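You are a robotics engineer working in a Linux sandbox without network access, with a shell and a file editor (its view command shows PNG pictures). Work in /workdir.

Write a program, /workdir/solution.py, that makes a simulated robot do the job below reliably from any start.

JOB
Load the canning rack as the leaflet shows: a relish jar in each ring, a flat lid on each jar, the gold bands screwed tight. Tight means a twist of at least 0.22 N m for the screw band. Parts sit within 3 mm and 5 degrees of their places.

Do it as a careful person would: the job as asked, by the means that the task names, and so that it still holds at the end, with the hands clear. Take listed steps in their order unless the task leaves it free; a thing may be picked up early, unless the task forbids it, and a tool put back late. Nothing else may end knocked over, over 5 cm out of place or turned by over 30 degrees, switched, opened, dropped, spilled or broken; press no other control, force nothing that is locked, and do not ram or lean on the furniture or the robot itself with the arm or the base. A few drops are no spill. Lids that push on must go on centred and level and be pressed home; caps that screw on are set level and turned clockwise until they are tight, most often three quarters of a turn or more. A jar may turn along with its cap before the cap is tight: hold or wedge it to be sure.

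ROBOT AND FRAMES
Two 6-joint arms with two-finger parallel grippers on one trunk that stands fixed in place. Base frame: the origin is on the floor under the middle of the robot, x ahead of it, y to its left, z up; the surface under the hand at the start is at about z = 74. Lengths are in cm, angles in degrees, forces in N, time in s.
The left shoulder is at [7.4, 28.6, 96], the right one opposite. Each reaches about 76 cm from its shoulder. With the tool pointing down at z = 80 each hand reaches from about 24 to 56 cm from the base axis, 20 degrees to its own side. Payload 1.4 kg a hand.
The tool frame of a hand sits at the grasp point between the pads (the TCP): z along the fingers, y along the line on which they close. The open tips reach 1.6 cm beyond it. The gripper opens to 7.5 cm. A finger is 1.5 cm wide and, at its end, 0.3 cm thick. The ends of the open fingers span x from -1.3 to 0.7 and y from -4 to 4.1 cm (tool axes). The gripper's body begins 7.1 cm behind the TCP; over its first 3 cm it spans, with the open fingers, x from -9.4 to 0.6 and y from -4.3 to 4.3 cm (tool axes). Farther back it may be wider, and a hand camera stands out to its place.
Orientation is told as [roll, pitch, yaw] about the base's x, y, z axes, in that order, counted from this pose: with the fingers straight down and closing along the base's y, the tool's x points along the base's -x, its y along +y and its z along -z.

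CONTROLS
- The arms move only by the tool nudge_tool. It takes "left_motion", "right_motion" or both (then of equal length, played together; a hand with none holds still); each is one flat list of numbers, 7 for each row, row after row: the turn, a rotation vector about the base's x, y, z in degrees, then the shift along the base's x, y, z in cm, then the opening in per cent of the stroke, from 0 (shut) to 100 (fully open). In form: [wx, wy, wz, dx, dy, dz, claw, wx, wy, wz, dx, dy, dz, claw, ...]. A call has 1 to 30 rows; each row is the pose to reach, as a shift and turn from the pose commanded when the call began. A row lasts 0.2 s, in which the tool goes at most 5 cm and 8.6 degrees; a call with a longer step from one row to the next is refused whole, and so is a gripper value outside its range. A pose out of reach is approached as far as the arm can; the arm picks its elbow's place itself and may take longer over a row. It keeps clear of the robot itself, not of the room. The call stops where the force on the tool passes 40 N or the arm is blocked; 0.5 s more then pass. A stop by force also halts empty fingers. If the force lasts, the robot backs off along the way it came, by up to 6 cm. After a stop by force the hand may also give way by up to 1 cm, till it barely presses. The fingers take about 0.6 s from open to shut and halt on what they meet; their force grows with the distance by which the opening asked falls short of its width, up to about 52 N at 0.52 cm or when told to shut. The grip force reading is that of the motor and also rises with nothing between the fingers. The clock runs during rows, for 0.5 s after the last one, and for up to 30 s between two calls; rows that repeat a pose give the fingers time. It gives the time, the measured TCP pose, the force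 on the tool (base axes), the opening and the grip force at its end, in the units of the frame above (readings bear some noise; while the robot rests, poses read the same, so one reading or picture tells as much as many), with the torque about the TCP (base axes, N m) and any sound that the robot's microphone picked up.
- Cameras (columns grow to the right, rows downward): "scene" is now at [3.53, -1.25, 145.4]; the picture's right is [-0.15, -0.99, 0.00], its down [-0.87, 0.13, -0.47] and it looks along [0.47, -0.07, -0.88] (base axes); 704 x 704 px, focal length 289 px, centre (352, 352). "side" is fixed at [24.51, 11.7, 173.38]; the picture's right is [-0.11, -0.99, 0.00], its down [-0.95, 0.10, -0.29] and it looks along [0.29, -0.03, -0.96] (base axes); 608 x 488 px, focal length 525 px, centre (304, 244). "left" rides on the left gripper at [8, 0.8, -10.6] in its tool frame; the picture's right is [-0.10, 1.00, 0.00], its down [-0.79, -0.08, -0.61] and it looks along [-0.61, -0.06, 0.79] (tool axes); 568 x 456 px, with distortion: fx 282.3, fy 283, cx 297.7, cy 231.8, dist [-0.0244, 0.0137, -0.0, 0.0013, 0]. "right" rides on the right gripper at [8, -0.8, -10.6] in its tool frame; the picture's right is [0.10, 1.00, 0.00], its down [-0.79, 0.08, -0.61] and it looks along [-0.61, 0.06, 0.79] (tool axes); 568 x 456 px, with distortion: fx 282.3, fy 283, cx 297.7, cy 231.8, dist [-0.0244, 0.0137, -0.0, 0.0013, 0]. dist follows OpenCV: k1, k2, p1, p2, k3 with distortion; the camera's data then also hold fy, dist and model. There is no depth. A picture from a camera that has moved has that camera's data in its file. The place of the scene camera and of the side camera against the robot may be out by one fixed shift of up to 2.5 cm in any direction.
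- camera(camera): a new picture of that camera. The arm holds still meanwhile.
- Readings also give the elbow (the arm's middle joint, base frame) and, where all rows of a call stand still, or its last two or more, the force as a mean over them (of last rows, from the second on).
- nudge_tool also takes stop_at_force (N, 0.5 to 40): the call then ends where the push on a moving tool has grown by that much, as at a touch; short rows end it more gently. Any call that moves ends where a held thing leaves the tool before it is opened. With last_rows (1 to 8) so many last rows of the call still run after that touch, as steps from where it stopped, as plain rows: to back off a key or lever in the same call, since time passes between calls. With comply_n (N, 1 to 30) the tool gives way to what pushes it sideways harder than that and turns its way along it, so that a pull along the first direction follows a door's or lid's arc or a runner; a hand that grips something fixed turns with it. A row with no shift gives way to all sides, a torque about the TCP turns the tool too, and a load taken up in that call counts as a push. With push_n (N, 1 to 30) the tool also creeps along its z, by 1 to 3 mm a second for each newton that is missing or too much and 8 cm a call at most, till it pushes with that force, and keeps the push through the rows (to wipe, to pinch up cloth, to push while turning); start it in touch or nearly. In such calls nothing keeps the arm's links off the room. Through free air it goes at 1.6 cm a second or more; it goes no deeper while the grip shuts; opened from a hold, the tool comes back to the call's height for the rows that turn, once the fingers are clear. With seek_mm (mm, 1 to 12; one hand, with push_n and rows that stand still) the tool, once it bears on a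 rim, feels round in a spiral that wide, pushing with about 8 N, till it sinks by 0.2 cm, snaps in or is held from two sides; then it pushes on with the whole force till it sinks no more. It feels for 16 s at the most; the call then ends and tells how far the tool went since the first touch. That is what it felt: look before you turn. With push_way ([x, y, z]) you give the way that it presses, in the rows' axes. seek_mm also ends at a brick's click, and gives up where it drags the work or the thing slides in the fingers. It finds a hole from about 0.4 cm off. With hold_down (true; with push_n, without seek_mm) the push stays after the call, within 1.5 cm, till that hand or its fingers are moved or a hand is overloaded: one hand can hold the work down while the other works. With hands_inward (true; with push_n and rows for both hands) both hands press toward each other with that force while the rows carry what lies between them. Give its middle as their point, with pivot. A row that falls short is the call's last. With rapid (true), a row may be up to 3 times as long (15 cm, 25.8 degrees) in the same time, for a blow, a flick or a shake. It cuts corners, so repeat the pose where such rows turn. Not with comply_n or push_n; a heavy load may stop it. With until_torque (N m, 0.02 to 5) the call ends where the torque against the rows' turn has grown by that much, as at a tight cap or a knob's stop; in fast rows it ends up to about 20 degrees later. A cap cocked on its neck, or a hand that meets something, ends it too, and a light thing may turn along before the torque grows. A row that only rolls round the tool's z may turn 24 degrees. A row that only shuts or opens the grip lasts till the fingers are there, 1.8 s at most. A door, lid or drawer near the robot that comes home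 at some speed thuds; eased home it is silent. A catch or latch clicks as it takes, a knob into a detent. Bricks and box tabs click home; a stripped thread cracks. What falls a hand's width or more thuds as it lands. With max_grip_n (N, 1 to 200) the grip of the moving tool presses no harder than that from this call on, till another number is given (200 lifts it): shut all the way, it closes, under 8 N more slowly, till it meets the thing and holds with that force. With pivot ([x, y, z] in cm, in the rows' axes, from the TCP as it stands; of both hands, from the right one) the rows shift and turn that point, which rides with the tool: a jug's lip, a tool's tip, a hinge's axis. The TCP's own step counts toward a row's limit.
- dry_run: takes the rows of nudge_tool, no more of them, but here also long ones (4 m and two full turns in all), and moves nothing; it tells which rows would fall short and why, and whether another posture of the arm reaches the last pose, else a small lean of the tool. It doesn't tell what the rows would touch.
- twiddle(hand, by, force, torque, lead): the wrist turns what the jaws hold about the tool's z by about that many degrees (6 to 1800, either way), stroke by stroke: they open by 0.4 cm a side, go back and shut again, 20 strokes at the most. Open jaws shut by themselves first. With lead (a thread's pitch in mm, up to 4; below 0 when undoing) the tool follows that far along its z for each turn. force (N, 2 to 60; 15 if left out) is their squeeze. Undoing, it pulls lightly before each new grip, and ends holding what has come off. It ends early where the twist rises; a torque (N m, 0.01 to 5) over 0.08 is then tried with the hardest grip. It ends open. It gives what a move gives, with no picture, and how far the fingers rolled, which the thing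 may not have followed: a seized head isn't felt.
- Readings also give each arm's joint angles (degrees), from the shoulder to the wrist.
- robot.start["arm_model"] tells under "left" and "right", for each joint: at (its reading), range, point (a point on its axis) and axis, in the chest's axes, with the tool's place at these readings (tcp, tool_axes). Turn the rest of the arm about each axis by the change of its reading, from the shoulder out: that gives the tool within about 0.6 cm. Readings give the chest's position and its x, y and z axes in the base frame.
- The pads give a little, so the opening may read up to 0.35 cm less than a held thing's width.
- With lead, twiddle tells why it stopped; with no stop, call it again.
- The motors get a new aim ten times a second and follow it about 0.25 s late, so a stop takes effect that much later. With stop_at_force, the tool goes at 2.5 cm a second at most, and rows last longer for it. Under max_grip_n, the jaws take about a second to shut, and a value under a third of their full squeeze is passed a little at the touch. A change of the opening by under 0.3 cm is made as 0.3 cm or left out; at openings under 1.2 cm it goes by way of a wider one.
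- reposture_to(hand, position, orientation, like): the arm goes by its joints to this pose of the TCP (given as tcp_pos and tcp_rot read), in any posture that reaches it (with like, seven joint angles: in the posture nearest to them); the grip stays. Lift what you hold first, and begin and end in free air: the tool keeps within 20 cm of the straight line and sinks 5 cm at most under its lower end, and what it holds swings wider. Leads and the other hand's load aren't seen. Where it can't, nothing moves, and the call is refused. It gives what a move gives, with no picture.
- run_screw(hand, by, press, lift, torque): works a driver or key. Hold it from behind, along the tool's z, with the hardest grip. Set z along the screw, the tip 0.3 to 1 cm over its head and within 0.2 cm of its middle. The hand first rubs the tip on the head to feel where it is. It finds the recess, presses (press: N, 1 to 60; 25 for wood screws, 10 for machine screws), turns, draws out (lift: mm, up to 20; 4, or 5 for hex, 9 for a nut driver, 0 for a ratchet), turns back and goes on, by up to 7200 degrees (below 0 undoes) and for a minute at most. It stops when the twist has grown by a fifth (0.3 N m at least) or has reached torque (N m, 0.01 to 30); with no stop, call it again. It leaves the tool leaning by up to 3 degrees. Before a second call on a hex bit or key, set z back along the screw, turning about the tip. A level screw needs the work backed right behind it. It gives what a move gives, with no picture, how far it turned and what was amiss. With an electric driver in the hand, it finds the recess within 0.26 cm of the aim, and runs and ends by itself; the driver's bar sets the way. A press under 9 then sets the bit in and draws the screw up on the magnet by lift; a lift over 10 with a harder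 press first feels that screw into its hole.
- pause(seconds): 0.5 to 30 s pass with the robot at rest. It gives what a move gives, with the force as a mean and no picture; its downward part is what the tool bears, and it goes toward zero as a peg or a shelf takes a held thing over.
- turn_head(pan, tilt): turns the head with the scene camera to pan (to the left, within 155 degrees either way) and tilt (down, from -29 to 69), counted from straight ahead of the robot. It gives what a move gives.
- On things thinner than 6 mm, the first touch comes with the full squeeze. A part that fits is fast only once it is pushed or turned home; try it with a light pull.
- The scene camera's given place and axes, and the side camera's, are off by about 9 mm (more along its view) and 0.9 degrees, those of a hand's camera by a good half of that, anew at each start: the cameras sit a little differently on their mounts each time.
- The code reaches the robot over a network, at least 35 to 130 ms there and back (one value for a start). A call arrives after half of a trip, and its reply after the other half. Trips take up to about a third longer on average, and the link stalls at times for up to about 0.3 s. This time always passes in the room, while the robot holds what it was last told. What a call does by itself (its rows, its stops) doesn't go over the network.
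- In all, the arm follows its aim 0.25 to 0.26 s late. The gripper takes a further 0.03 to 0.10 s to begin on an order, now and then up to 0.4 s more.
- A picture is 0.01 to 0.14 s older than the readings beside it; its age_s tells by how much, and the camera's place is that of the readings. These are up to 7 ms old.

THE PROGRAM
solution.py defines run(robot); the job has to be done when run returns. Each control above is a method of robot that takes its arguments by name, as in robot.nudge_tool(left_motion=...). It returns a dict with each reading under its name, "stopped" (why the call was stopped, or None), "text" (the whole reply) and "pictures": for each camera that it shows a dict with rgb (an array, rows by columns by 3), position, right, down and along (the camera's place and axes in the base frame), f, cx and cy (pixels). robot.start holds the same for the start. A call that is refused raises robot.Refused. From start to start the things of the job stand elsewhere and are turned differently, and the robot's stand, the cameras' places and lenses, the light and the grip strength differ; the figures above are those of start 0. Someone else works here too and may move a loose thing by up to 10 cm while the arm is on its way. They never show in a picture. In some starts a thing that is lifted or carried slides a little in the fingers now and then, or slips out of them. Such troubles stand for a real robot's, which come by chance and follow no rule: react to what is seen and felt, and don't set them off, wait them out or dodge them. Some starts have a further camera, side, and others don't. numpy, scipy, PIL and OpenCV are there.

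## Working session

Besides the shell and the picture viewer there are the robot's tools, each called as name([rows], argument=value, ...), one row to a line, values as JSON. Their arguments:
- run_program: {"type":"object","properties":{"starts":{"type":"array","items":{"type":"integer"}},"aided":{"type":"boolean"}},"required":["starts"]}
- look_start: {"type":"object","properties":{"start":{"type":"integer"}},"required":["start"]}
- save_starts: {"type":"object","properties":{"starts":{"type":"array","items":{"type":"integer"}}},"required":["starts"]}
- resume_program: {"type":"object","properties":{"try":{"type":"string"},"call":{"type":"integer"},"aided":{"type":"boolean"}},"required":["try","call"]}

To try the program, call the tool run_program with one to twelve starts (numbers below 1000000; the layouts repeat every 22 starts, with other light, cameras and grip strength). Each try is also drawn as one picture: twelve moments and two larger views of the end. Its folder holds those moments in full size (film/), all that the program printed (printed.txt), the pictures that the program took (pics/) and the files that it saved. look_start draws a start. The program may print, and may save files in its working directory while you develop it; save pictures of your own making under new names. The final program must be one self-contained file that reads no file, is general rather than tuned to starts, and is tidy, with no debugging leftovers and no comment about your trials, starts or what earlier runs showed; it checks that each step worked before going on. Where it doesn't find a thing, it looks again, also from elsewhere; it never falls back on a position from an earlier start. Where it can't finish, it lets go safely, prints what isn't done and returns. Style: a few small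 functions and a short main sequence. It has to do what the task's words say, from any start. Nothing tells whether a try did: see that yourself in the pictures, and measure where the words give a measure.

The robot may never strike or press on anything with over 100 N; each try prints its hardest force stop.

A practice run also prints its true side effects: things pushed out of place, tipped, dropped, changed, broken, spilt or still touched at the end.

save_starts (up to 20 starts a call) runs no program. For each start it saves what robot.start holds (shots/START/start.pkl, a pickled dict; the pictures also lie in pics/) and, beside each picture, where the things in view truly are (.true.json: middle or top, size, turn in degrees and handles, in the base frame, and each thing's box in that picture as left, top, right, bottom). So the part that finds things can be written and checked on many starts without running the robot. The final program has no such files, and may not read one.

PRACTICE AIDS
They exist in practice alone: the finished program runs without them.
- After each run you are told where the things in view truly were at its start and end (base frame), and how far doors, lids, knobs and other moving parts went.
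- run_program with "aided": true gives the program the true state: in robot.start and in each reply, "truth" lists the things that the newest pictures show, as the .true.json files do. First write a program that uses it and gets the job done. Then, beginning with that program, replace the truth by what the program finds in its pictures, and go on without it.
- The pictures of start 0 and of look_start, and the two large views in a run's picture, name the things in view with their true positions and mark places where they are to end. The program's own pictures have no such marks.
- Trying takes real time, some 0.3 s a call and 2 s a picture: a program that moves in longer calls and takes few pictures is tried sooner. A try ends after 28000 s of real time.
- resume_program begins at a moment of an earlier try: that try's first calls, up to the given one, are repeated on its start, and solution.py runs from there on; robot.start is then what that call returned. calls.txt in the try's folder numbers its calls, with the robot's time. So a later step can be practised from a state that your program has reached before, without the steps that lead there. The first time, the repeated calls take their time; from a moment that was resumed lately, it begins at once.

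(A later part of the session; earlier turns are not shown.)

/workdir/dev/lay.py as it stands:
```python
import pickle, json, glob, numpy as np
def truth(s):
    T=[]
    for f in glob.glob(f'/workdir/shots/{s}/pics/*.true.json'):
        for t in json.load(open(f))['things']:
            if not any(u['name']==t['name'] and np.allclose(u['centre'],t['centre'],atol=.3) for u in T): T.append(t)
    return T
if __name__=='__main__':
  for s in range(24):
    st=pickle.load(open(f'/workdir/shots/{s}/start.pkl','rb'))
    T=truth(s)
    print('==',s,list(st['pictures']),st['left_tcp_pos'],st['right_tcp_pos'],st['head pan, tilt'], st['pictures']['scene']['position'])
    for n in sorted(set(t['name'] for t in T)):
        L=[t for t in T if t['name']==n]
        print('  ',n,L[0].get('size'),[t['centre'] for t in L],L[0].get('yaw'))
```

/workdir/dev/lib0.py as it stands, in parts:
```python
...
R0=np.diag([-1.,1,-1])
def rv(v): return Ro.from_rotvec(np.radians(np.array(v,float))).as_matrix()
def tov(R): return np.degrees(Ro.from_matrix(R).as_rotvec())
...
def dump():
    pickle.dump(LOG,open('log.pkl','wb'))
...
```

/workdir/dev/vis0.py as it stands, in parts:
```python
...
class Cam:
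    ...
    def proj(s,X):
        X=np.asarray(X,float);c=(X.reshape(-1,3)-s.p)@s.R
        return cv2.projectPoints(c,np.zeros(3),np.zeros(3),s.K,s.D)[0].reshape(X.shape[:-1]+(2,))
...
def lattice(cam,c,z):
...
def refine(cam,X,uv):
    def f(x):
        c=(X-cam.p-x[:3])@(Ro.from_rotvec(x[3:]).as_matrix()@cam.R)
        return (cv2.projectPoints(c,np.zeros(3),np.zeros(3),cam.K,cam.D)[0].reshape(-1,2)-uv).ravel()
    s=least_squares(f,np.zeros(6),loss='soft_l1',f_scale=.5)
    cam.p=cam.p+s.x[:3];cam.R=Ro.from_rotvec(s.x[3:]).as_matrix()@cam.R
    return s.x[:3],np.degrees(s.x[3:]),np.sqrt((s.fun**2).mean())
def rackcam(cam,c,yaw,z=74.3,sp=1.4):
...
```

run_program(starts=[1,13,9,12], aided=true)

```text
start 1: the program ran to its end; ended at 122 s after 70 calls; force stops 0; side effects: none; picture: runs/006_start1/film.png
truly, at the start (base frame, cm): canning rack middle [39.0, 12.0, 76.6], turned -88.0 degrees; relish jar middle [42.5, 43.0, 77.9], turned 112.0 degrees; flat lid middle [25.9, -9.6, 76.4], turned -101.0 degrees; relish jar middle [54.9, 44.2, 77.9], turned -173.0 degrees; flat lid middle [24.3, -18.1, 76.4], turned -101.0 degrees; relish jar middle [32.6, 30.0, 77.9], turned 137.0 degrees; flat lid middle [34.1, -11.1, 76.4], turned -101.0 degrees; relish jar middle [53.8, 31.5, 77.9], turned 34.0 degrees; flat lid middle [32.5, -19.6, 76.4], turned -101.0 degrees; screw band middle [43.0, -9.0, 74.7], turned -90.0 degrees; screw band middle [46.6, -17.3, 74.7], turned -85.0 degrees; screw band middle [54.9, -6.8, 74.7], turned 86.0 degrees; screw band middle [63.6, -14.1, 74.7], turned 141.0 degrees; peg board middle [29.2, -14.6, 75.1], turned -101.0 degrees; white pizza box lid flap middle [37.5, -31.9, 74.1], turned to 0.0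 degrees (shut 90.0, open 0.0); white pizza box left lid wing middle [27.4, -42.2, 74.1], turned to 0.0 degrees (shut 90.0, open 0.0)
truly, at the end (base frame, cm): canning rack middle [39.0, 12.0, 76.6], turned -88.0 degrees; relish jar middle [42.5, 43.0, 77.9], turned 112.0 degrees; flat lid middle [25.9, -9.6, 76.4], turned -101.0 degrees; relish jar middle [54.9, 44.2, 77.9], turned -173.0 degrees; flat lid middle [24.3, -18.1, 76.4], turned -101.0 degrees; relish jar middle [32.6, 30.0, 77.9], turned 137.0 degrees; flat lid middle [34.1, -11.1, 76.4], turned -101.0 degrees; relish jar middle [53.8, 31.5, 77.9], turned 34.0 degrees; flat lid middle [32.5, -19.6, 76.4], turned -101.0 degrees; screw band middle [43.0, -9.0, 74.7], turned -90.0 degrees; screw band middle [46.6, -17.3, 74.7], turned -85.0 degrees; screw band middle [54.9, -6.8, 74.7], turned 86.0 degrees; screw band middle [63.6, -14.1, 74.7], turned 141.0 degrees; peg board middle [29.2, -14.6, 75.1], turned -101.0 degrees; white pizza box lid flap middle [37.5, -31.9, 74.1], turned to 0.0 degrees (shut 90.0, open 0.0); white pizza box left lid wing middle [27.4, -42.2, 74.1], turned to 0.0 degrees (shut 90.0, open 0.0)
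truly, parts that move: white pizza box lid flap turns from 90 (shut) to 0 (open) degrees: 0 at the start, 0 to 0 on the way, 0 at the end; white pizza box left lid wing turns from 90 (shut) to 0 (open) degrees: 0 at the start, 0 to 0 on the way, 0 at the end; white pizza box lid turns from 90 (shut) to 0 (open) degrees: 0 at the start, 0 to 0 on the way, 0 at the end
ht p[36.03  6.12 88.59] err[-0.04 -0.13 -0.28] rerr[-0.06  0.68 -0.31] f[1.  0.9 0.2] m[0.02 0.04 0.  ] w7.49 g0.0 q[ 53.9  35.5   0.   79.9  47.8 112.8  59.2]  []
 t=83.5 right p[27.94 13.65 90.89] err[ 0.15 -0.04  0.17] rerr[ 0.47 -0.21 -0.32] f[-1.8 -3.5 -0.9] m[ 0.04  0.   -0.01] w7.49 g0.0 q[ 66.4  57.2   0.   35.6  78.4  92.1 -27.8]  []
 t=85.9 right p[28.68 11.77 88.13] err[-0.03 -0.12 -0.33] rerr[-0.49  0.54 -0.53] f[1.  2.3 0.3] m[ 0.    0.02 -0.04] w7.49 g0.0 q[ 69.8  51.9   0.   54.3  70.3 101.  -57.6]  []
 t=88.7 right p[34.59 12.11 86.7 ] err[-0.1   0.02 -0.05] rerr[-0.69 -0.02  0.18] f[-0.6  0.6  0.2] m[-0.07  0.    0.  ] w7.49 g0.1 q[ 50.8  40.9   0.   77.3  39.8  61.8 -61.5]  []
 t=93.5 right p[37.46  0.73 93.49] err[-0.04  0.24  0.05] rerr[ 0.71 -0.18  0.48] f[ 0.3  1.2 -0.3] m[0.02 0.   0.02] w7.49 g0.0 q[43.3 46.3  0.  49.2 80.4 94.5 28.9]  []
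 t=96.5 right p[42.85  8.03 87.86] err[-0.02 -0.25 -0.22] rerr[-0.5   0.24 -0.32] f[4.3 3.7 0.1] m[-0.03  0.05 -0.02] w7.49 g0.1 q[ 44.4  61.    0.   35.3  67.1  80.7 -17.8]  []
 t=100.4 right p[40.35 -3.1  88.7 ] err[-0.09  0.14 -0.19] rerr[-0.23  0.43 -0.06] f[2.4 2.5 0.8] m[ 0.03  0.01 -0.02] w7.49 g0.1 q[  39.6   31.     0.    85.6   57.7   79.4 -103. ]  []
 t=105.4 right p[31.01 11.09 90.25] err[ 0.12 -0.14  0.05] rerr[ 0.2  -0.04  0.19] f[-0.9 -2.3  0.3] m[ 0.02 -0.01  0.05] w7.49 g0.1 q[ 60.8  29.1   0.   88.5  32.1 102.5  25.9]  []
 t=107.8 right p[33.84  0.69 90.14] err[-0.11  0.11  0.02] rerr[ 0.25 -0.39  0.65] f[-1.6 -1.6 -0.6] m[ 0.   -0.03  0.01] w7.49 g0.1 q[ 48.5  28.8   0.   85.3  54.1 102.2  44.5]  []
 t=110.2 right p[32.41  6.08 95.18] err[0.02 0.02 0.06] rerr[ 0.2  -0.42  0.35] f[-1.9 -1.8 -1.2] m[ 0.   -0.04  0.04] w7.49 g0.0 q[47.9 42.2  0.  53.4 82.3 88.9 75.5]  []
 t=114.6 right p[36.69 -2.09 88.8 ] err[-0.06  0.05 -0.2 ] rerr[-0.26  0.3  -0.09] f[1.2 0.7 0. ] m[-0.02 -0.01 -0.03] w7.49 g0.1 q[ 36.7  20.1   0.  104.5  29.3  71.  -19.3]  []
 t=118.4 right p[31.24  1.54 95.43] err[-0.03 -0.07 -0.03] rerr[ 0.37 -0.06  0.22] f[-0.7 -2.5 -1.3] m[-0.01  0.01  0.  ] w7.49 g0.2 q[ 55.4  18.3   0.   89.5  56.5 113.1  65.9]  []
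 t=119.7 right p[31.21  1.58 96.4 ] err[-0.06 -0.03 -0.06] rerr[ 0.28 -0.04  0.17] f[-2.1 -2.9 -1.7] m[0.02 0.04 0.06] w7.49 g0.1 q[ 55.4  18.3   0.   87.3  58.8 113.1  66. ]  []
 t=122.1 right p[ 30.09 -20.    94.95] err[ 0.09  0.   -0.05] rerr[ 0.01 -0.32  0.08] f[-2.7  0.6 -0.4] m[ 0.    0.01 -0.04] w7.49 g0.1 q[ 22.5  -2.    0.  112.7  59.1  90.6   2.4]  []

start 13: the program ran to its end; ended at 120 s after 70 calls; force stops 0; side effects: none; picture: runs/006_start13/film.png
truly, at the start (base frame, cm): canning rack middle [37.3, 7.5, 76.6], turned -3.0 degrees; relish jar middle [33.6, 42.1, 77.9], turned -47.0 degrees; flat lid middle [25.0, -11.2, 76.4], turned -97.0 degrees; relish jar middle [35.4, 26.9, 77.9], turned 15.0 degrees; flat lid middle [23.9, -19.7, 76.4], turned -97.0 degrees; relish jar middle [44.4, 25.9, 77.9], turned -9.0 degrees; flat lid middle [33.3, -12.2, 76.4], turned -97.0 degrees; relish jar middle [53.5, 30.3, 77.9], turned -89.0 degrees; flat lid middle [32.2, -20.7, 76.4], turned -97.0 degrees; screw band middle [46.7, -10.7, 74.7], turned -89.0 degrees; screw band middle [56.9, -3.9, 74.7], turned -152.0 degrees; screw band middle [62.7, -19.0, 74.7], turned 149.0 degrees; screw band middle [48.9, -21.2, 74.7], turned 138.0 degrees; peg board middle [28.6, -16.0, 75.1], turned -97.0 degrees; white pizza box lid flap middle [37.5, -31.9, 74.1], turned to 0.0 degrees (shut 90.0, open 0.0); white pizza box lid middle [37.5, -42.5, 74.1], turned to 0.0 degrees (shut 90.0, open 0.0)
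truly, at the end (base frame, cm): canning rack middle [37.3, 7.5, 76.6], turned -3.0 degrees; relish jar middle [33.6, 42.1, 77.9], turned -47.0 degrees; flat lid middle [25.0, -11.2, 76.4], turned -97.0 degrees; relish jar middle [35.4, 26.9, 77.9], turned 15.0 degrees; flat lid middle [23.9, -19.7, 76.4], turned -97.0 degrees; relish jar middle [44.4, 25.9, 77.9], turned -9.0 degrees; flat lid middle [33.3, -12.2, 76.4], turned -97.0 degrees; relish jar middle [53.5, 30.3, 77.9], turned -89.0 degrees; flat lid middle [32.2, -20.7, 76.4], turned -97.0 degrees; screw band middle [46.7, -10.7, 74.7], turned -89.0 degrees; screw band middle [56.9, -3.9, 74.7], turned -152.0 degrees; screw band middle [62.7, -19.0, 74.7], turned 149.0 degrees; screw band middle [48.9, -21.2, 74.7], turned 138.0 degrees; peg board middle [28.6, -16.0, 75.1], turned -97.0 degrees; white pizza box lid flap middle [37.5, -31.9, 74.1], turned to 0.0 degrees (shut 90.0, open 0.0); white pizza box left lid wing middle [27.4, -42.2, 74.1], turned to 0.0 degrees (shut 90.0, open 0.0)
truly, parts that move: white pizza box lid flap turns from 90 (shut) to 0 (open) degrees: 0 at the start, 0 to 0 on the way, 0 at the end; white pizza box lid turns from 90 (shut) to 0 (open) degrees: 0 at the start, 0 to 0 on the way, 0 at the end; white pizza box left lid wing turns from 90 (shut) to 0 (open) degrees: 0 at the start, 0 to 0 on the way, 0 at the end
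[]
 t=77.5 right p[34.3   1.65 88.73] err[-0.07 -0.1  -0.14] rerr[-0.1   0.39 -0.22] f[ 0.1 -1.8 -0.7] m[-0.02  0.02 -0.02] w7.49 g0.0 q[ 52.3  25.4   0.   95.3  42.4 113.   59.2]  []
 t=82.3 right p[26.14  9.27 90.91] err[0.05 0.08 0.19] rerr[ 0.26 -0.24 -0.52] f[-0.8 -2.  -0.6] m[ 0.   -0.03 -0.02] w7.49 g0.0 q[ 66.3  40.5   0.   65.2  65.6  92.4 -26.1]  []
 t=84.6 right p[26.99  7.39 88.21] err[-0.02  0.   -0.25] rerr[-0.03  0.26 -0.48] f[ 2.7  6.4 -1.1] m[-0.03  0.08  0.  ] w7.49 g0.0 q[ 69.9  39.    0.   76.7  60.6 101.3 -55.8]  []
 t=87.4 right p[33.1   7.67 86.89] err[0.11 0.08 0.14] rerr[-0.07 -0.51 -0.13] f[0.4 1.7 0.5] m[-0.03 -0.01 -0.03] w7.49 g0.0 q[ 48.7  30.4   0.   94.3  32.5  61.7 -61.6]  []
 t=89.5 right p[26.16 -2.75 87.5 ] err[-0.17 -0.32 -0.13] rerr[-0.06  0.12  0.5 ] f[2.3 2.2 1.2] m[-0.01  0.08  0.03] w7.49 g0.0 q[ 48.3   2.9   0.  129.5  21.   68.  -51. ]  []
 t=93.9 right p[35.61 -3.94 93.65] err[-0.19  0.07  0.21] rerr[ 0.27 -0.09  0.54] f[-1.9 -1.4 -1.3] m[0.02 0.01 0.  ] w7.49 g0.0 q[40.4 33.3  0.  70.7 72.2 94.7 27.7]  []
 t=96.8 right p[41.15  3.64 88.36] err[-0.02 -0.14  0.28] rerr[-0.28  0.03 -0.46] f[-2.8 -3.8 -0.2] m[-0.01 -0.04 -0.04] w7.49 g0.2 q[ 42.2  44.6   0.   64.2  54.4  80.6 -18.2]  []
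 t=100.8 right p[38.72 -7.49 88.74] err[-0.02  0.25 -0.15] rerr[ 0.    0.39 -0.1 ] f[1.7 0.8 0.8] m[-0.02  0.    0.  ] w7.49 g0.1 q[  36.    22.5    0.    98.2   53.9   79.1 -104.8]  []
 t=105.8 right p[29.47  6.62 90.2 ] err[ 0.28 -0.11  0.  ] rerr[0.15 0.04 0.08] f[-1.7 -2.2 -0.6] m[0.03 0.   0.03] w7.49 g0.0 q[ 59.7  19.6   0.  102.4  27.9 102.8  26.5]  []
 t=109.1 right p[43.52 -2.88 91.31] err[-0.01  0.28  0.17] rerr[ 0.39 -0.2  -0.1 ] f[-3.3 -1.6 -0.6] m[ 0.01 -0.03 -0.01] w7.49 g0.1 q[ 38.9  44.8   0.   56.9  70.9  86.5 -51.7]  []
 t=110.9 right p[42.    5.53 91.44] err[-0.07  0.19  0.02] rerr[0.42 0.29 0.02] f[-2.5 -3.3 -0.8] m[ 0.02  0.   -0.01] w7.49 g0.1 q[ 48.9  56.6   0.   35.7  77.1  91.1 -50.9]  []
 t=116.4 right p[30.71  1.46 94.86] err[ 0.02 -0.1  -0.26] rerr[-0.45  0.28  0.45] f[2.1 1.8 1.1] m[-0.03  0.01  0.02] w7.49 g0.2 q[45.2 30.1  0.  73.7 75.1 88.8 74.3]  []
 t=117.6 right p[30.72  1.47 95.77] err[ 0.03 -0.09 -0.35] rerr[-0.36  0.23  0.35] f[-0.5 -0.6 -2.1] m[-0.01 -0.06  0.04] w7.49 g0.0 q[45.3 30.   0.  71.8 77.  88.8 74.5]  []
 t=120.0 right p[ 29.7  -19.92  95.19] err[-0.3   0.08  0.19] rerr[-0.4  -0.04 -0.27] f[2.  2.3 1.7] m[-0.01  0.06 -0.07] w7.49 g0.1 q[ 23.1  -2.4   0.  112.4  60.1  90.9   3.2]  []

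start 9: the program ran to its end; ended at 132 s after 70 calls; force stops 0; side effects: none; picture: runs/006_start9/film.png
truly, at the start (base frame, cm): canning rack middle [43.0, 3.7, 76.6], turned -87.0 degrees; relish jar middle [31.5, 33.2, 77.9], turned -153.0 degrees; flat lid middle [31.1, -15.6, 76.4], turned -98.0 degrees; relish jar middle [42.3, 37.7, 77.9], turned 1.0 degrees; flat lid middle [29.9, -24.1, 76.4], turned -98.0 degrees; relish jar middle [57.2, 25.8, 77.9], turned 135.0 degrees; flat lid middle [39.4, -16.8, 76.4], turned -98.0 degrees; relish jar middle [53.1, 36.0, 77.9], turned 77.0 degrees; flat lid middle [38.2, -25.4, 76.4], turned -98.0 degrees; screw band middle [59.7, 8.6, 74.7], turned 84.0 degrees; screw band middle [54.9, -18.5, 74.7], turned -98.0 degrees; screw band middle [63.7, -19.5, 74.7], turned 65.0 degrees; screw band middle [66.6, -30.7, 74.7], turned -153.0 degrees; peg board middle [34.6, -20.5, 75.1], turned -98.0 degrees; white pizza box lid flap middle [42.5, -36.9, 74.1], turned to 0.0 degrees (shut 90.0, open 0.0); white pizza box left lid wing middle [32.4, -47.2, 74.1], turned to 0.0 degrees (shut 90.0, open 0.0)
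truly, at the end (base frame, cm): canning rack middle [43.0, 3.7, 76.6], turned -87.0 degrees; relish jar middle [31.5, 33.2, 77.9], turned -153.0 degrees; flat lid middle [31.1, -15.6, 76.4], turned -98.0 degrees; relish jar middle [42.3, 37.7, 77.9], turned 1.0 degrees; flat lid middle [29.9, -24.1, 76.4], turned -98.0 degrees; relish jar middle [57.2, 25.8, 77.9], turned 135.0 degrees; flat lid middle [39.4, -16.8, 76.4], turned -98.0 degrees; relish jar middle [53.1, 36.0, 77.9], turned 77.0 degrees; flat lid middle [38.2, -25.4, 76.4], turned -98.0 degrees; screw band middle [59.7, 8.6, 74.7], turned 84.0 degrees; screw band middle [54.9, -18.5, 74.7], turned -98.0 degrees; screw band middle [63.7, -19.5, 74.7], turned 65.0 degrees; screw band middle [66.6, -30.7, 74.7], turned -153.0 degrees; peg board middle [34.6, -20.5, 75.1], turned -98.0 degrees; white pizza box lid flap middle [42.5, -36.9, 74.1], turned to 0.0 degrees (shut 90.0, open 0.0); white pizza box left lid wing middle [32.4, -47.2, 74.1], turned to 0.0 degrees (shut 90.0, open 0.0)
truly, parts that move: white pizza box lid flap turns from 90 (shut) to 0 (open) degrees: 0 at the start, 0 to 0 on the way, 0 at the end; white pizza box left lid wing turns from 90 (shut) to 0 (open) degrees: 0 at the start, 0 to 0 on the way, 0 at the end; white pizza box lid turns from 90 (shut) to 0 (open) degrees: 0 at the start, 0 to 0 on the way, 0 at the end
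-62.2]  []
 t=88.6 right p[31.68 -6.23 87.48] err[-0.35  0.   -0.15] rerr[-0.31  0.51  0.3 ] f[0.4 1.4 1. ] m[-0.03  0.01  0.03] w7.5 g0.1 q[ 37.3   5.9   0.  125.9  23.1  66.6 -53.9]  []
 t=92.0 right p[32.99 12.73 95.86] err[0.27 0.56 0.5 ] rerr[ 1.66 -0.98  0.22] f[-3.9 -7.  -3.3] m[ 0.19 -0.08  0.03] w7.5 g0.0 q[ 60.6  55.8   0.   26.8  80.5 105.   24.7]  []
 t=94.8 right p[26.78 -1.63 86.47] err[-0.   -0.03 -0.02] rerr[-0.63  0.18  0.46] f[ 0.6  1.7 -0.5] m[-0.03  0.03 -0.01] w7.5 g0.0 q[ 54.1  16.6   0.  111.5  41.5 104.2  66. ]  []
 t=97.2 right p[41.1  -7.74 93.53] err[-0.4   0.07  0.09] rerr[ 0.19 -0.53 -0.05] f[-3.5 -1.7 -1.7] m[ 0.01 -0.06 -0.04] w7.5 g0.1 q[31.6 38.7  0.  62.1 75.  94.9 27.3]  []
 t=100.2 right p[46.9  -0.19 88.17] err[ 0.03 -0.17  0.09] rerr[ 0.08 -0.3  -0.67] f[-8.1 -4.5 -2.2] m[ 0.   -0.06 -0.02] w7.5 g0.0 q[ 34.5  49.9   0.   55.4  57.3  80.7 -17.7]  []
 t=104.2 right p[ 44.43 -11.38  88.69] err[-0.01  0.16 -0.2 ] rerr[ 0.12  0.32 -0.09] f[3.1 1.6 0.2] m[ 0.    0.02 -0.06] w7.5 g0.0 q[  27.1   28.8    0.    89.1   56.7   79.  -105.8]  []
 t=109.2 right p[34.73  2.73 89.89] err[-0.16 -0.2  -0.31] rerr[-0.35  0.15  0.14] f[ 0.4 -0.5 -0.6] m[ 0.   -0.01  0.01] w7.5 g0.1 q[ 51.   20.2   0.  102.2  27.9 102.6  25.6]  []
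 t=112.6 right p[49.32 -6.6  91.41] err[0.09 0.36 0.27] rerr[ 0.7  -0.79  0.06] f[-8.7 -4.7 -3.2] m[ 0.   -0.05  0.02] w7.5 g0.0 q[ 31.2  55.3   0.   37.6  79.1  86.6 -51.6]  []
 t=115.3 right p[37.45  9.24 96.21] err[ 0.18 -0.02 -0.02] rerr[0.37 0.11 0.12] f[-4.8 -6.5 -2.9] m[0.04 0.01 0.03] w7.5 g0.1 q[53.1 50.2  0.  36.7 73.7 95.6  0.5]  []
 t=119.7 right p[36.41 -2.09 94.92] err[ 0.02  0.15 -0.2 ] rerr[-0.38  0.2   0.47] f[1.5 1.6 0.9] m[-0.01  0.01  0.01] w7.5 g0.0 q[36.2 33.6  0.  68.1 77.1 88.8 73.1]  []
 t=124.1 right p[ 40.67 -10.48  88.86] err[-0.08 -0.04 -0.14] rerr[-0.32  0.21 -0.38] f[0.8 0.9 1.4] m[-0.02  0.01  0.01] w7.5 g0.0 q[ 23.3  17.2   0.  108.1  29.7  69.5 -22.9]  []
 t=127.1 right p[41.47 -2.28 98.16] err[0.03 0.04 0.1 ] rerr[ 0.25 -0.07 -0.55] f[-5.5 -4.6 -2.9] m[ 0.02 -0.02  0.01] w7.5 g0.0 q[ 36.9  35.7   0.   56.4  76.5  73.6 -64. ]  []
 t=128.3 right p[41.45 -2.36 99.13] err[ 0.01 -0.04  0.07] rerr[ 0.22  0.02 -0.41] f[-2.9 -1.3 -2.8] m[ 0.04 -0.02 -0.02] w7.5 g0.0 q[ 36.8  36.3   0.   53.2  79.3  73.6 -64.2]  []
 t=131.7 right p[ 30.01 -19.89  95.02] err[0.01 0.11 0.02] rerr[-0.05  0.41  0.52] f[1.5 1.6 2. ] m[0.01 0.09 0.02] w7.5 g0.1 q[ 22.7  -1.5   0.  111.9  59.9  90.3   2.2]  []

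start 12: the program ran to its end; ended at 129 s after 70 calls; force stops 0; side effects: none; picture: runs/006_start12/film.png
truly, at the start (base frame, cm): canning rack middle [44.3, 4.9, 76.6], turned 58.0 degrees; relish jar middle [61.5, 34.8, 77.9], turned 116.0 degrees; flat lid middle [25.9, -3.5, 76.4], turned -135.0 degrees; relish jar middle [53.8, 30.8, 77.9], turned -46.0 degrees; flat lid middle [19.8, -9.6, 76.4], turned -135.0 degrees; relish jar middle [58.9, 21.1, 77.9], turned -83.0 degrees; flat lid middle [31.8, -9.5, 76.4], turned -135.0 degrees; relish jar middle [80.3, 13.3, 77.9], turned -71.0 degrees; flat lid middle [25.7, -15.6, 76.4], turned -135.0 degrees; screw band middle [39.4, -16.6, 74.7], turned -137.0 degrees; screw band middle [30.6, -27.5, 74.7], turned -80.0 degrees; screw band middle [52.2, -21.6, 74.7], turned -44.0 degrees; screw band middle [56.3, -32.7, 74.7], turned -115.0 degrees; peg board middle [25.8, -9.6, 75.1], turned -135.0 degrees; white pizza box lid flap middle [18.1, -27.9, 74.1], turned to 0.0 degrees (shut 90.0, open 0.0); white pizza box right lid wing middle [17.9, -42.3, 74.1], turned to 0.0 degrees (shut 90.0, open 0.0)
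truly, at the end (base frame, cm): canning rack middle [44.3, 4.9, 76.6], turned 58.0 degrees; relish jar middle [61.5, 34.8, 77.9], turned 116.0 degrees; flat lid middle [25.9, -3.5, 76.4], turned -135.0 degrees; relish jar middle [53.8, 30.8, 77.9], turned -46.0 degrees; flat lid middle [19.8, -9.6, 76.4], turned -135.0 degrees; relish jar middle [58.9, 21.1, 77.9], turned -83.0 degrees; flat lid middle [31.8, -9.5, 76.4], turned -135.0 degrees; relish jar middle [80.3, 13.3, 77.9], turned -71.0 degrees; flat lid middle [25.7, -15.6, 76.4], turned -135.0 degrees; screw band middle [39.4, -16.6, 74.7], turned -137.0 degrees; screw band middle [30.6, -27.5, 74.7], turned -80.0 degrees; screw band middle [52.2, -21.6, 74.7], turned -44.0 degrees; screw band middle [56.3, -32.7, 74.7], turned -115.0 degrees; peg board middle [25.8, -9.6, 75.1], turned -135.0 degrees; white pizza box lid flap middle [18.1, -27.9, 74.1], turned to 0.0 degrees (shut 90.0, open 0.0); white pizza box lid middle [10.6, -35.4, 74.1], turned to 0.0 degrees (shut 90.0, open 0.0)
truly, parts that move: white pizza box lid flap turns from 90 (shut) to 0 (open) degrees: 0 at the start, 0 to 0 on the way, 0 at the end; white pizza box right lid wing turns from 90 (shut) to 0 (open) degrees: 0 at the start, 0 to 0 on the way, 0 at the end; white pizza box lid turns from 90 (shut) to 0 (open) degrees: 0 at the start, 0 to 0 on the way, 0 at the end
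 []
 t=87.6 right p[33.23 -4.95 87.34] err[-0.1   0.08 -0.29] rerr[0.04 0.23 0.47] f[ 1.4  1.5 -0.2] m[-0.01  0.02 -0.01] w7.5 g0.2 q[ 37.3  10.    0.  121.8  22.8  66.4 -54. ]  []
 t=92.6 right p[28.26 -0.56 86.48] err[ 0.18 -0.16 -0.01] rerr[ 0.15 -0.23  0.22] f[-1.2 -1.   0.3] m[ 0.    0.   -0.01] w7.5 g0.1 q[ 53.1  19.3   0.  108.   41.3 103.9  65.4]  []
 t=94.9 right p[42.65 -6.39 93.6 ] err[-0.15  0.22  0.16] rerr[-0.12 -0.36 -0.29] f[-2.3 -1.4 -0.3] m[-0.02 -0.03  0.02] w7.5 g0.1 q[32.  45.6  0.  50.2 80.4 95.1 28.1]  []
 t=97.9 right p[47.99  0.9  88.43] err[-0.18 -0.28  0.35] rerr[-0.41 -0.29 -0.58] f[-2.9 -1.2 -0.2] m[-0.02  0.03 -0.05] w7.5 g0.0 q[ 35.   56.    0.   43.6  63.3  81.1 -17.6]  []
 t=101.9 right p[ 45.77 -10.2   88.73] err[ 0.03  0.14 -0.16] rerr[ 0.2   0.38 -0.2 ] f[1.9 1.3 1.1] m[ 0.02  0.04 -0.02] w7.5 g0.0 q[  27.7   32.7    0.    82.9   58.9   78.9 -105.2]  []
 t=106.9 right p[36.32  4.21 90.39] err[0.13 0.08 0.19] rerr[ 0.11 -0.1   0.04] f[2.8 2.8 1.5] m[-0.07  0.   -0.03] w7.5 g0.1 q[ 50.6  23.9   0.   95.9  29.7 102.3  25.3]  []
 t=110.5 right p[37.61 -1.15 95.11] err[-0.08 -0.11 -0.01] rerr[-0.23 -0.42  0.35] f[-1.9 -1.5 -0.7] m[ 0.02 -0.01 -0.02] w7.5 g0.1 q[36.4 37.1  0.  62.1 79.  89.1 73.4]  []
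 t=114.9 right p[42.   -9.04 88.73] err[-0.05  0.2  -0.27] rerr[-0.51  0.15 -0.19] f[4.4 2.3 0.6] m[-0.01  0.04  0.02] w7.5 g0.2 q[ 24.6  21.    0.  103.3  30.4  70.2 -21.9]  []
 t=117.9 right p[42.76 -1.14 98.28] err[ 0.02 -0.02  0.22] rerr[ 0.36 -0.13 -0.19] f[-3.4 -1.2 -1.4] m[-0.01  0.01 -0.03] w7.5 g0.1 q[ 37.   41.6   0.   46.4  80.7  73.6 -64.2]  []
 t=120.5 right p[35.2  -3.43 87.97] err[ 0.29  0.03 -0.21] rerr[-0.09  0.28  0.32] f[ 2.3  1.4 -0.5] m[0.01 0.02 0.05] w7.5 g0.0 q[ 40.3  10.9   0.  120.7  14.2  79.5 -22.4]  []
 t=122.8 right p[41.19 -6.77 90.32] err[-0.06  0.09  0.  ] rerr[ 0.15 -0.01  0.55] f[1.  1.4 0.6] m[-0.01  0.02  0.  ] w7.5 g0.1 q[ 30.7  11.9   0.  115.6  13.7  83.    0.1]  []
 t=125.2 right p[31.99  6.42 92.05] err[-0.23  0.1   0.22] rerr[0.08 0.04 0.28] f[-0.7 -1.4 -1.1] m[0.   0.02 0.04] w7.5 g0.1 q[ 59.1  30.7   0.   79.6  53.6 114.   51.9]  []
 t=126.4 right p[31.99  6.3  92.68] err[-0.23 -0.02 -0.15] rerr[-0.19  0.22  0.23] f[-0.3 -1.5 -0.2] m[ 0.02 -0.01  0.02] w7.5 g0.1 q[ 59.   30.6   0.   78.1  55.5 114.   51.9]  []
 t=128.8 right p[ 30.2  -19.65  95.14] err[0.2  0.35 0.14] rerr[-0.05 -0.44 -0.04] f[3.4 1.8 1.7] m[-0.02 -0.09 -0.03] w7.5 g0.0 q[ 23.1  -1.6   0.  111.8  59.5  90.7   3. ]  []
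```

```bash
cd /workdir; cat > dev/cal.py <<'E'
import sys;sys.path.insert(0,'dev')
from vis0 import *
from lib0 import rv,tov,R0
from lay import truth
def fk(h,a):
    s=1 if h=='left' else -1
    R=rv([0,0,a[0]]);p=np.array([6,30*s,96])+R@[2,0,0]
    R=R@rv([0,a[1],0]);p=p+R@[0,0,26.4]
    R=R@rv([0,a[2]-90,0]);p=p+R@[24.5,0,6]
    R=R@rv([0,a[3]-90,0]);p=p+R@[0,0,-7.4]
    R=R@rv([a[4],0,0])@rv([0,0,a[5]])@R0
    return p+R@[4.4,0,16.63],R
def ang(h,q):
    s=1 if h=='left' else -1
    return np.array([-s*q[0],q[1],q[3],q[4],s*(q[5]-90),s*q[6]])
if __name__=='__main__':
  D={}
  for s in (1,13,9,12):
    L=pickle.load(open(f'runs/006_start{s}/log.pkl','rb'))
    t=[t for t in truth(s) if t['name']=='canning rack'][0]
    for i,l in enumerate(L):
        if l['kind']=='pic':
            h=l['cam'];cam=Cam(l['r']['pictures'][h]);p0,Rr=cam.p.copy(),cam.R.copy()
            try:dp,dr,res=rackcam(cam,np.array(t['centre'][:2]),t['yaw'])
            except Exception as e: print('fail');continue
            r=L[i-1]['r']
            D.setdefault((s,h),[]).append(dict(a=ang(h,r[h+'_joint angles']),p0=p0,R0=Rr,p=cam.p,R=cam.R,res=res,r=r,c=np.array([*t['centre'][:2],74.3])))
  pickle.dump(D,open('dev/cal.pkl','wb'))
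E
python3 dev/cal.py; cat > dev/t2.py <<'E'
import sys;sys.path.insert(0,'dev')
from cal import *
D=pickle.load(open('dev/cal.pkl','rb'))
for (s,h),V in D.items():
    V=[v for v in V if v['res']<1]
    M=[]
    for v in V:
        p,R=fk(h,v['a']);M.append(np.r_[R.T@(v['p0']-p),tov(R.T@v['R0'])])
    M=np.array(M);m=M.mean(0)
    if s==1:print('mount',m,M.std(0))
    def f(x):
        o=[]
        for v in V:
            p,R=fk(h,v['a']+x[:6]);p0,Rn=fk(h,v['a'])
            pc=p+R@(Rn.T@(v['p0']-p0)+x[6:9]);Rc=R@rv(x[9:12])@Rn.T@v['R0']
            Z=rv([0,0,x[12]]);pt=v['c']+Z@(v['p']-v['c'])+[0,0,x[13]]
            e=Rc@(Z@v['R']).T
            o.append(np.r_[(pc+e@(v['c']-pt)-v['c'])/.05,tov(e)/.15])
        return np.r_[np.ravel(o),x[:6]/3,x[6:9]/.6,x[9:12]/.6,x[12]/.3,x[13]/.2]
    r=least_squares(f,np.zeros(14),loss='soft_l1')
    E=r.fun[:-14].reshape(-1,6)*[.05,.05,.05,.15,.15,.15]
    print(s,h,len(V),r.x,'\n    mad',np.median(abs(E),0)*1.5,'max',abs(E).max(0))
E
python3 dev/t2.py
```

```text
mount [  8.02   0.78 -10.69 -28.49 -31.38  91.7 ] [0.04 0.06 0.02 0.08 0.04 0.05]
1 left 16 [-1.62 -0.82  7.05 -9.66  1.51 -0.64 -0.06 -0.99  0.08 -0.1   0.07  0.2  -1.32 -1.89] 
    mad [0.3  0.64 0.14 0.19 0.29 0.22] max [1.56 1.64 0.34 0.42 0.6  0.27]
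mount [  7.97  -0.83 -10.68 -30.65 -27.73  81.07] [0.09 0.09 0.05 0.3  0.08 0.09]
1 right 16 [ -1.02   9.28 -11.33   7.49  -0.35   1.38   0.31  -0.07   1.59  -0.33   0.19  -0.05  -0.15  -2.65] 
    mad [0.71 0.65 0.96 0.27 0.4  0.19] max [2.51 1.98 1.37 5.03 3.71 0.29]
13 left 13 [ -0.46  -1.92   7.66 -10.16   0.53   1.95  -0.38  -0.49  -1.69  -0.89  -0.16   0.01  -1.29   0.42] 
    mad [0.38 1.43 0.34 0.23 0.41 0.31] max [1.21 2.09 0.53 0.73 1.3  0.39]
13 right 16 [-0.42  2.24 -2.58  3.37 -2.03 -0.04  0.62 -0.11 -0.06  0.24  0.27 -0.01 -0.29  0.02] 
    mad [0.14 0.65 0.19 0.32 0.19 0.18] max [0.36 3.48 0.54 0.57 0.34 0.32]
9 left 13 [-0.2   2.18 -2.6   3.13  1.29 -2.93  1.08  0.3   0.06 -0.52  0.06 -0.01 -0.08 -0.26] 
    mad [0.17 0.25 0.17 0.22 0.18 0.18] max [0.44 1.52 0.5  0.53 0.42 0.2 ]
9 right 15 [-1.68  4.31 -8.37  8.66 -0.13  2.27 -0.21  0.23  1.87 -0.5   0.31 -0.14 -0.44 -0.15] 
    mad [0.14 0.46 0.3  0.21 0.15 0.13] max [0.73 2.5  0.86 2.63 1.7  0.23]
12 left 16 [-0.91  0.99 -0.14  0.49  2.89 -0.9   0.06  0.12  0.35  0.47 -0.02 -0.04 -0.22 -0.18] 
    mad [0.14 0.15 0.09 0.16 0.12 0.11] max [0.42 1.51 0.25 0.18 0.27 0.24]
12 right 16 [ 0.24 -0.4   1.2  -1.46 -0.85 -2.24  0.03 -0.03 -0.23 -0.1  -0.02  0.08  0.24  0.17] 
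    mad [0.07 0.1  0.11 0.12 0.14 0.18] max [0.12 0.2  0.22 0.27 0.38 0.34]
```

```bash
cd /workdir; cat > dev/t2.py <<'E'
import sys;sys.path.insert(0,'dev')
from cal import *
D=pickle.load(open('dev/cal.pkl','rb'))
for key in [(1,'left'),(1,'right'),(13,'left')]:
    print(key)
    for v in sorted(D[key],key=lambda v:v['a'][0]):
        if v['res']>1: continue
        p,R=fk(key[1],v['a']);e=v['R']@v['R0'].T
        tp=v['p']+e@(p-v['p0'])
        print(v['a'].round(0),'rot(arm)',rv([0,0,-v['a'][0]])@tov(e),'tcp',rv([0,0,-v['a'][0]])@(tp-p),round(v['res'],1))
E
python3 dev/t2.py
```

```text
(1, 'left')
[-62.  24.  89.  73.  11. -40.] rot(arm) [ 1.84 -3.01 -1.01] tcp [-0.48 -1.12 -1.12] 0.4
[-51.  31.  86.  58.   6. -50.] rot(arm) [ 1.84 -3.22 -0.79] tcp [-0.82 -0.65 -0.8 ] 0.7
[-48.  37.  77.  68.  11.  56.] rot(arm) [ 1.69 -3.33 -1.32] tcp [ 1.26 -1.22 -1.03] 0.4
[-47.   2. 117.  35.   6.  -6.] rot(arm) [ 2.04 -3.31 -0.34] tcp [-0.3  -0.66 -0.31] 0.4
[-45.  -8. 131.  30.  12.  29.] rot(arm) [ 2.05 -3.33 -0.27] tcp [ 1.   -1.27 -0.05] 0.4
[-43.  25.  88.  74.   6. -42.] rot(arm) [ 1.53 -3.5  -1.07] tcp [ 0.26 -1.47 -1.06] 0.4
[-40.  15.  98.  59.  -6. -31.] rot(arm) [ 1.95 -3.59 -0.77] tcp [ 0.31 -1.45 -0.68] 0.5
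[-38.  50.  58.  70.  -1. -44.] rot(arm) [ 1.82 -3.08 -0.95] tcp [-0.76 -0.23 -0.88] 0.6
[-37.  -4. 129.  45.  14.  76.] rot(arm) [ 1.64 -3.39 -0.76] tcp [ 1.06 -0.63 -0.31] 0.3
[-37.  38.  53.  84.   3. -50.] rot(arm) [ 1.76 -3.25 -0.86] tcp [ 0.09 -1.39 -0.74] 0.5
[-36.  40.  76.  62.   1. -62.] rot(arm) [ 1.69 -3.4  -1.18] tcp [-0.1  -1.42 -0.73] 0.5
[-32.  42.  79.  77.   7. -35.] rot(arm) [ 1.22 -3.9  -1.53] tcp [ 0.05 -1.4  -1.37] 0.3
[-28.  14. 113.  27.   5.   1.] rot(arm) [ 1.93 -3.37 -0.56] tcp [-1.47 -0.93 -0.14] 0.5
[-27.  24.  84.  79.  -8.  17.] rot(arm) [ 1.82 -3.95 -1.03] tcp [ 0.49 -1.21 -1.19] 0.3
[-20.  16. 101.  60. -15. -83.] rot(arm) [ 1.6  -3.93 -1.07] tcp [-0.49 -0.87 -0.61] 0.3
[  2.   7. 109.  61. -10.  65.] rot(arm) [ 1.25 -3.85 -1.16] tcp [-0.94 -1.48 -0.78] 0.3
(1, 'right')
[ 37.  20. 104.  29.  19.  19.] rot(arm) [-0.43  5.44  0.59] tcp [ 3.06  0.56 -1.44] 0.2
[ 40.  31.  86.  58.  11. 103.] rot(arm) [-0.19  5.4   0.59] tcp [ 1.06 -0.35 -0.88] 0.4
[ 41.  58.  45.  75.   6. -69.] rot(arm) [-0.59  5.41  0.5 ] tcp [-0.46 -0.38 -0.74] 0.5
[ 43.  46.  49.  80.  -4. -29.] rot(arm) [-0.32  5.37  0.64] tcp [-1.05 -1.72 -0.49] 0.3
[ 44.  43.  72.  62.  -3. -50.] rot(arm) [-0.42  4.65  0.64] tcp [ 1.19 -1.62 -0.19] 0.5
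[44. 61. 35. 67.  9. 18.] rot(arm) [-0.41  5.64  0.37] tcp [-0.29 -1.4  -1.31] 0.5
[ 48.  42.  53.  82.   1. -76.] rot(arm) [-0.67  5.45  0.58] tcp [ 0.74 -1.43 -0.69] 0.3
[ 48.  29.  85.  54. -12. -44.] rot(arm) [-0.43  5.63  0.61] tcp [ 1.58 -0.77 -0.82] 0.5
[51. 41. 77. 40. 28. 62.] rot(arm) [-0.46  5.81  0.69] tcp [ 1.64 -0.58 -1.63] 0.7
[ 52.  67.  23.  77.  -4. -61.] rot(arm) [-0.42 11.61  0.29] tcp [ 2.69 -1.66 -4.12] 0.4
[ 53.  63.  31.  77.   1. -77.] rot(arm) [-0.44  8.43  0.38] tcp [ 1.03 -2.34 -2.58] 0.3
[ 54.  36.  80.  48. -23. -59.] rot(arm) [-0.24  5.84  0.47] tcp [ 2.45 -0.36 -1.42] 0.4
[ 55.  18.  90.  56. -23. -66.] rot(arm) [-0.19  5.77  0.5 ] tcp [ 2.51 -0.36 -1.3 ] 0.4
[ 61.  29.  88.  32. -12. -26.] rot(arm) [-0.34  5.99  0.58] tcp [ 1.25 -2.2  -1.83] 0.4
[66. 57. 36. 78. -2. 28.] rot(arm) [-0.43  6.18  0.34] tcp [-0.07 -2.19 -0.92] 0.5
[ 70.  52.  54.  70. -11.  58.] rot(arm) [-0.34  6.12  0.27] tcp [-1.02 -2.62 -0.89] 0.4
(13, 'left')
[-68.  30.  80.  76.  11. -41.] rot(arm) [ 1.8  -4.9   2.76] tcp [-0.45 -0.97 -1.5 ] 0.5
[-51.  29.  82.  76.   6. -42.] rot(arm) [ 1.68 -5.84  2.79] tcp [ 1.36 -1.84 -1.44] 0.4
[-48.  30.  74.  72.  -2. -52.] rot(arm) [ 0.66 -4.98  2.87] tcp [-0.68  0.14 -0.8 ] 0.4
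[-47.  18.  93.  60.  -6. -31.] rot(arm) [ 1.08 -4.96  3.  ] tcp [ 0.43 -0.62 -0.66] 0.4
[-43.  54.  51.  74.  -0. -46.] rot(arm) [ 1.18 -5.28  3.02] tcp [-0.74  0.53 -1.01] 0.5
[-43.  23. 102.  49.  -4. -55.] rot(arm) [ 0.69 -5.04  2.93] tcp [ 1.08 -1.73 -0.62] 0.5
[-42.  42.  72.  63.   1. -64.] rot(arm) [ 0.89 -5.36  2.67] tcp [ 0.03 -0.91 -0.84] 0.5
[-40.  43.  76.  78.   7. -34.] rot(arm) [ 2.12 -6.21  2.55] tcp [ 1.03 -1.35 -1.88] 0.3
[-35.  15. 111.  28.   5.   1.] rot(arm) [ 0.4  -5.42  2.81] tcp [-0.86 -0.52  0.27] 0.4
[-35.  27.  80.  79.  -8.  18.] rot(arm) [ 2.55 -4.9   2.94] tcp [ 1.09 -0.7  -1.48] 0.2
[-28.  25.  92.  46. -20. -58.] rot(arm) [ 0.15 -4.5   2.9 ] tcp [-0.6   0.98  0.04] 0.5
[-27.  16. 100.  60. -16. -82.] rot(arm) [ 0.5  -4.65  2.75] tcp [ 0.42 -1.72 -0.38] 0.3
[ -7.   5. 111.  61. -10.  67.] rot(arm) [ 1.37 -4.26  2.65] tcp [-1.06 -0.91 -0.86] 0.3
```

```bash
cd /workdir; cat >> dev/vis0.py <<'E'
def sample(img,uv):
    uv=uv.astype(np.float32);sh=uv.shape[:-1]
    return cv2.remap(img,uv.reshape(-1,sh[-1],2)[...,0],uv.reshape(-1,sh[-1],2)[...,1],cv2.INTER_LINEAR,borderValue=np.nan).reshape(sh)
def rackcam(cam,c,yaw,z=74.3,sp=1.4):
    uv,J,s0,o,B=lattice(cam,np.array(c),z)
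    a=np.radians(yaw);Bt=np.array([[np.cos(a),np.sin(a)],[-np.sin(a),np.cos(a)]])
    J=np.round(J@(B/s0)@Bt.T);p0,R0=cam.p.copy(),cam.R.copy()
    X=np.c_[o+J@Bt*sp,np.full(len(J),z)];refine(cam,X,uv)
    f=cam.rgb.astype(np.float32);sat=(f[...,0]-f[...,2])/(f[...,0]+f[...,2]+20);sat[f.max(2)<60]=np.nan
    t=np.linspace(0,2*np.pi,90);u=np.c_[np.cos(t),np.sin(t)]
    best=None;m=np.round(J.mean(0))
    for i in range(-5,6):
        for j in range(-5,6):
            k=m+[i,j];p=o+k@Bt*sp
            v=sample(sat,cam.proj(np.array([np.c_[p+u*r,np.full(90,z)] for r in(10.5,11.3)])))
            sc=np.nansum(np.clip(v[1]-v[0],-.2,.2))
            if best is None or sc>best[0]:best=(sc,k)
    J=J-best[1];cam.p=cam.p+np.r_[c[:2]-(o+best[1]@Bt*sp),0];k=np.linalg.norm(J,axis=1)<7.1
    X=np.c_[np.array(c[:2])+J[k]@Bt*sp,np.full(k.sum(),z)]
    r=refine(cam,X,uv[k]);return cam.p-p0,np.degrees(Ro.from_matrix(cam.R@R0.T).as_rotvec()),r[2]
E
python3 dev/cal.py; cat > dev/t2.py <<'E'
import sys;sys.path.insert(0,'dev')
from cal import *
D=pickle.load(open('dev/cal.pkl','rb'))
def jac(h,a):
    p,R=fk(h,a);return np.array([(fk(h,a+np.eye(6)[i]*.01)[0]-p)/.01 for i in range(6)])
for (s,h),V in D.items():
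    V=[v for v in V if v['res']<1]
    def f(x):
        o=[]
        for v in V:
            g=-jac(h,v['a'])[:,2] if len(x)>14 else 0
            p,R=fk(h,v['a']+x[:6]+(np.r_[0,x[14:17],0,0]*g if len(x)>14 else 0));p0,Rn=fk(h,v['a'])
            pc=p+R@(Rn.T@(v['p0']-p0)+x[6:9]);Rc=R@rv(x[9:12])@Rn.T@v['R0']
            Z=rv([0,0,x[12]]);pt=v['c']+Z@(v['p']-v['c'])+[0,0,x[13]]
            e=Rc@(Z@v['R']).T;A=rv([0,0,-v['a'][0]])
            o.append(np.r_[A@(pc+e@(v['c']-pt)-v['c']-[0,0,x[13]])/.05,A@tov(e)/.15])
        return np.r_[np.ravel(o),x[:6]/3,x[6:9]/.6,x[9:12]/.6,x[12]/.3,x[13]/.2,x[14:]/3]
    for n in(14,17):
        r=least_squares(f,np.zeros(n),loss='soft_l1')
        E=r.fun[:-n].reshape(-1,6)*[.05,.05,.05,.15,.15,.15]
        print(s,h,len(V),r.x,'\n    mad',np.median(abs(E),0)*1.5,'max',abs(E).max(0))
E
python3 dev/t2.py
```

```text
1 left 16 [-1.57 -0.87  5.6  -8.07  1.59 -0.52 -0.28 -0.95 -0.25 -0.09 -0.02  0.17 -1.12 -0.45] 
    mad [0.2  0.17 0.13 0.28 0.28 0.22] max [0.99 0.33 0.25 0.48 0.58 0.29]
1 left 16 [-1.65 -4.9   5.21 -3.11  1.45 -0.63 -0.35 -0.82 -0.73 -0.32  0.02  0.15 -1.28  0.96  4.07 -6.87  4.56] 
    mad [0.03 0.08 0.03 0.18 0.3  0.19] max [0.18 0.28 0.2  0.41 0.78 0.33]
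1 right 16 [-1.83  4.48 -2.33  3.47 -0.25  0.87  0.33 -0.61 -0.22 -0.1   0.02  0.06 -1.6  -0.59] 
    mad [0.2  0.34 0.44 0.21 0.27 0.15] max [3.07 0.48 2.76 0.45 6.   0.28]
1 right 16 [-1.93  4.05 -6.72  5.58 -0.16  1.12  0.36 -0.52  0.07  0.    0.    0.05 -1.45 -0.24  0.38  4.84  2.59] 
    mad [0.19 0.29 0.25 0.21 0.57 0.16] max [2.85 0.47 2.71 0.5  5.73 0.33]
13 left 13 [-1.15 -2.37  5.22 -7.1   0.89  2.72 -1.14 -0.46 -0.09 -0.98 -0.45 -0.01 -1.16  0.13] 
    mad [0.22 0.19 0.13 0.21 0.47 0.3 ] max [0.67 0.57 0.61 0.41 1.15 0.45]
13 left 13 [-1.68 -7.21  6.89 -3.91  0.98  2.83 -1.05 -0.09 -0.88 -0.89 -0.48 -0.07 -1.51  1.3   6.22 -9.42  4.71] 
    mad [0.05 0.12 0.08 0.21 0.43 0.29] max [0.28 0.44 0.25 0.39 1.09 0.42]
13 right 16 [-0.64  2.14 -0.78  1.66 -2.03 -0.51  0.68 -0.04 -0.39  0.31  0.29 -0.04 -0.96 -0.18] 
    mad [0.11 0.28 0.16 0.24 0.22 0.19] max [0.17 0.46 0.51 0.41 0.5  0.27]
13 right 16 [-0.63  3.37 -3.3   2.23 -2.01 -0.34  0.76 -0.06 -0.1   0.31  0.28 -0.01 -0.81 -0.23 -1.49  4.01 -0.33] 
    mad [0.03 0.21 0.08 0.19 0.19 0.18] max [0.28 0.51 0.23 0.43 0.55 0.29]
9 left 13 [-0.07  1.98 -1.63  2.48  1.29 -2.94  0.93  0.42  0.02 -0.59  0.   -0.01  0.04 -0.24] 
    mad [0.12 0.28 0.15 0.13 0.14 0.18] max [0.51 0.4  0.48 0.51 0.34 0.23]
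9 left 13 [ 0.09  3.48 -2.7   2.75  1.24 -2.84  0.97  0.25  0.24 -0.64 -0.05  0.02  0.27 -0.36 -1.55  0.84  3.15] 
    mad [0.05 0.17 0.03 0.15 0.17 0.17] max [0.37 0.43 0.38 0.55 0.72 0.22]
9 right 15 [-1.63  3.53 -2.37  3.46 -0.04  1.9  -0.14  0.09  0.41 -0.31  0.32 -0.09 -0.81 -0.36] 
    mad [0.22 0.32 0.24 0.13 0.09 0.13] max [1.69 0.62 1.04 0.47 3.16 0.22]
9 right 15 [-1.84  5.07 -4.75  4.01  0.06  1.96 -0.05  0.2   0.92 -0.26  0.37 -0.11 -0.94 -0.49 -2.08  3.64  1.62] 
    mad [0.09 0.15 0.18 0.07 0.4  0.13] max [1.69 0.75 1.22 0.61 3.35 0.23]
12 left 16 [-0.89  1.04  0.02  0.3   2.86 -0.81  0.05  0.17  0.3   0.44 -0.02 -0.04 -0.12 -0.12] 
    mad [0.13 0.17 0.11 0.16 0.14 0.12] max [0.32 0.3  0.26 0.29 0.23 0.25]
12 left 16 [-0.87  1.67 -1.27  0.6   2.84 -0.77  0.12  0.13  0.58  0.47 -0.07 -0.03 -0.09 -0.2  -0.85  2.04  1.06] 
    mad [0.03 0.17 0.06 0.14 0.11 0.11] max [0.24 0.23 0.16 0.38 0.41 0.23]
12 right 16 [ 0.25 -0.39  1.04 -1.31 -0.87 -2.24  0.02 -0.04 -0.26 -0.12 -0.01  0.08  0.24  0.13] 
    mad [0.1  0.1  0.12 0.12 0.16 0.18] max [0.13 0.18 0.22 0.28 0.27 0.35]
12 right 16 [ 0.23 -1.61  1.8  -1.26 -0.83 -2.28 -0.03 -0.03 -0.27 -0.07  0.07  0.06  0.2   0.22  1.32 -1.47  1.48] 
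    mad [0.04 0.1  0.06 0.16 0.16 0.17] max [0.11 0.18 0.19 0.39 0.25 0.33]
```

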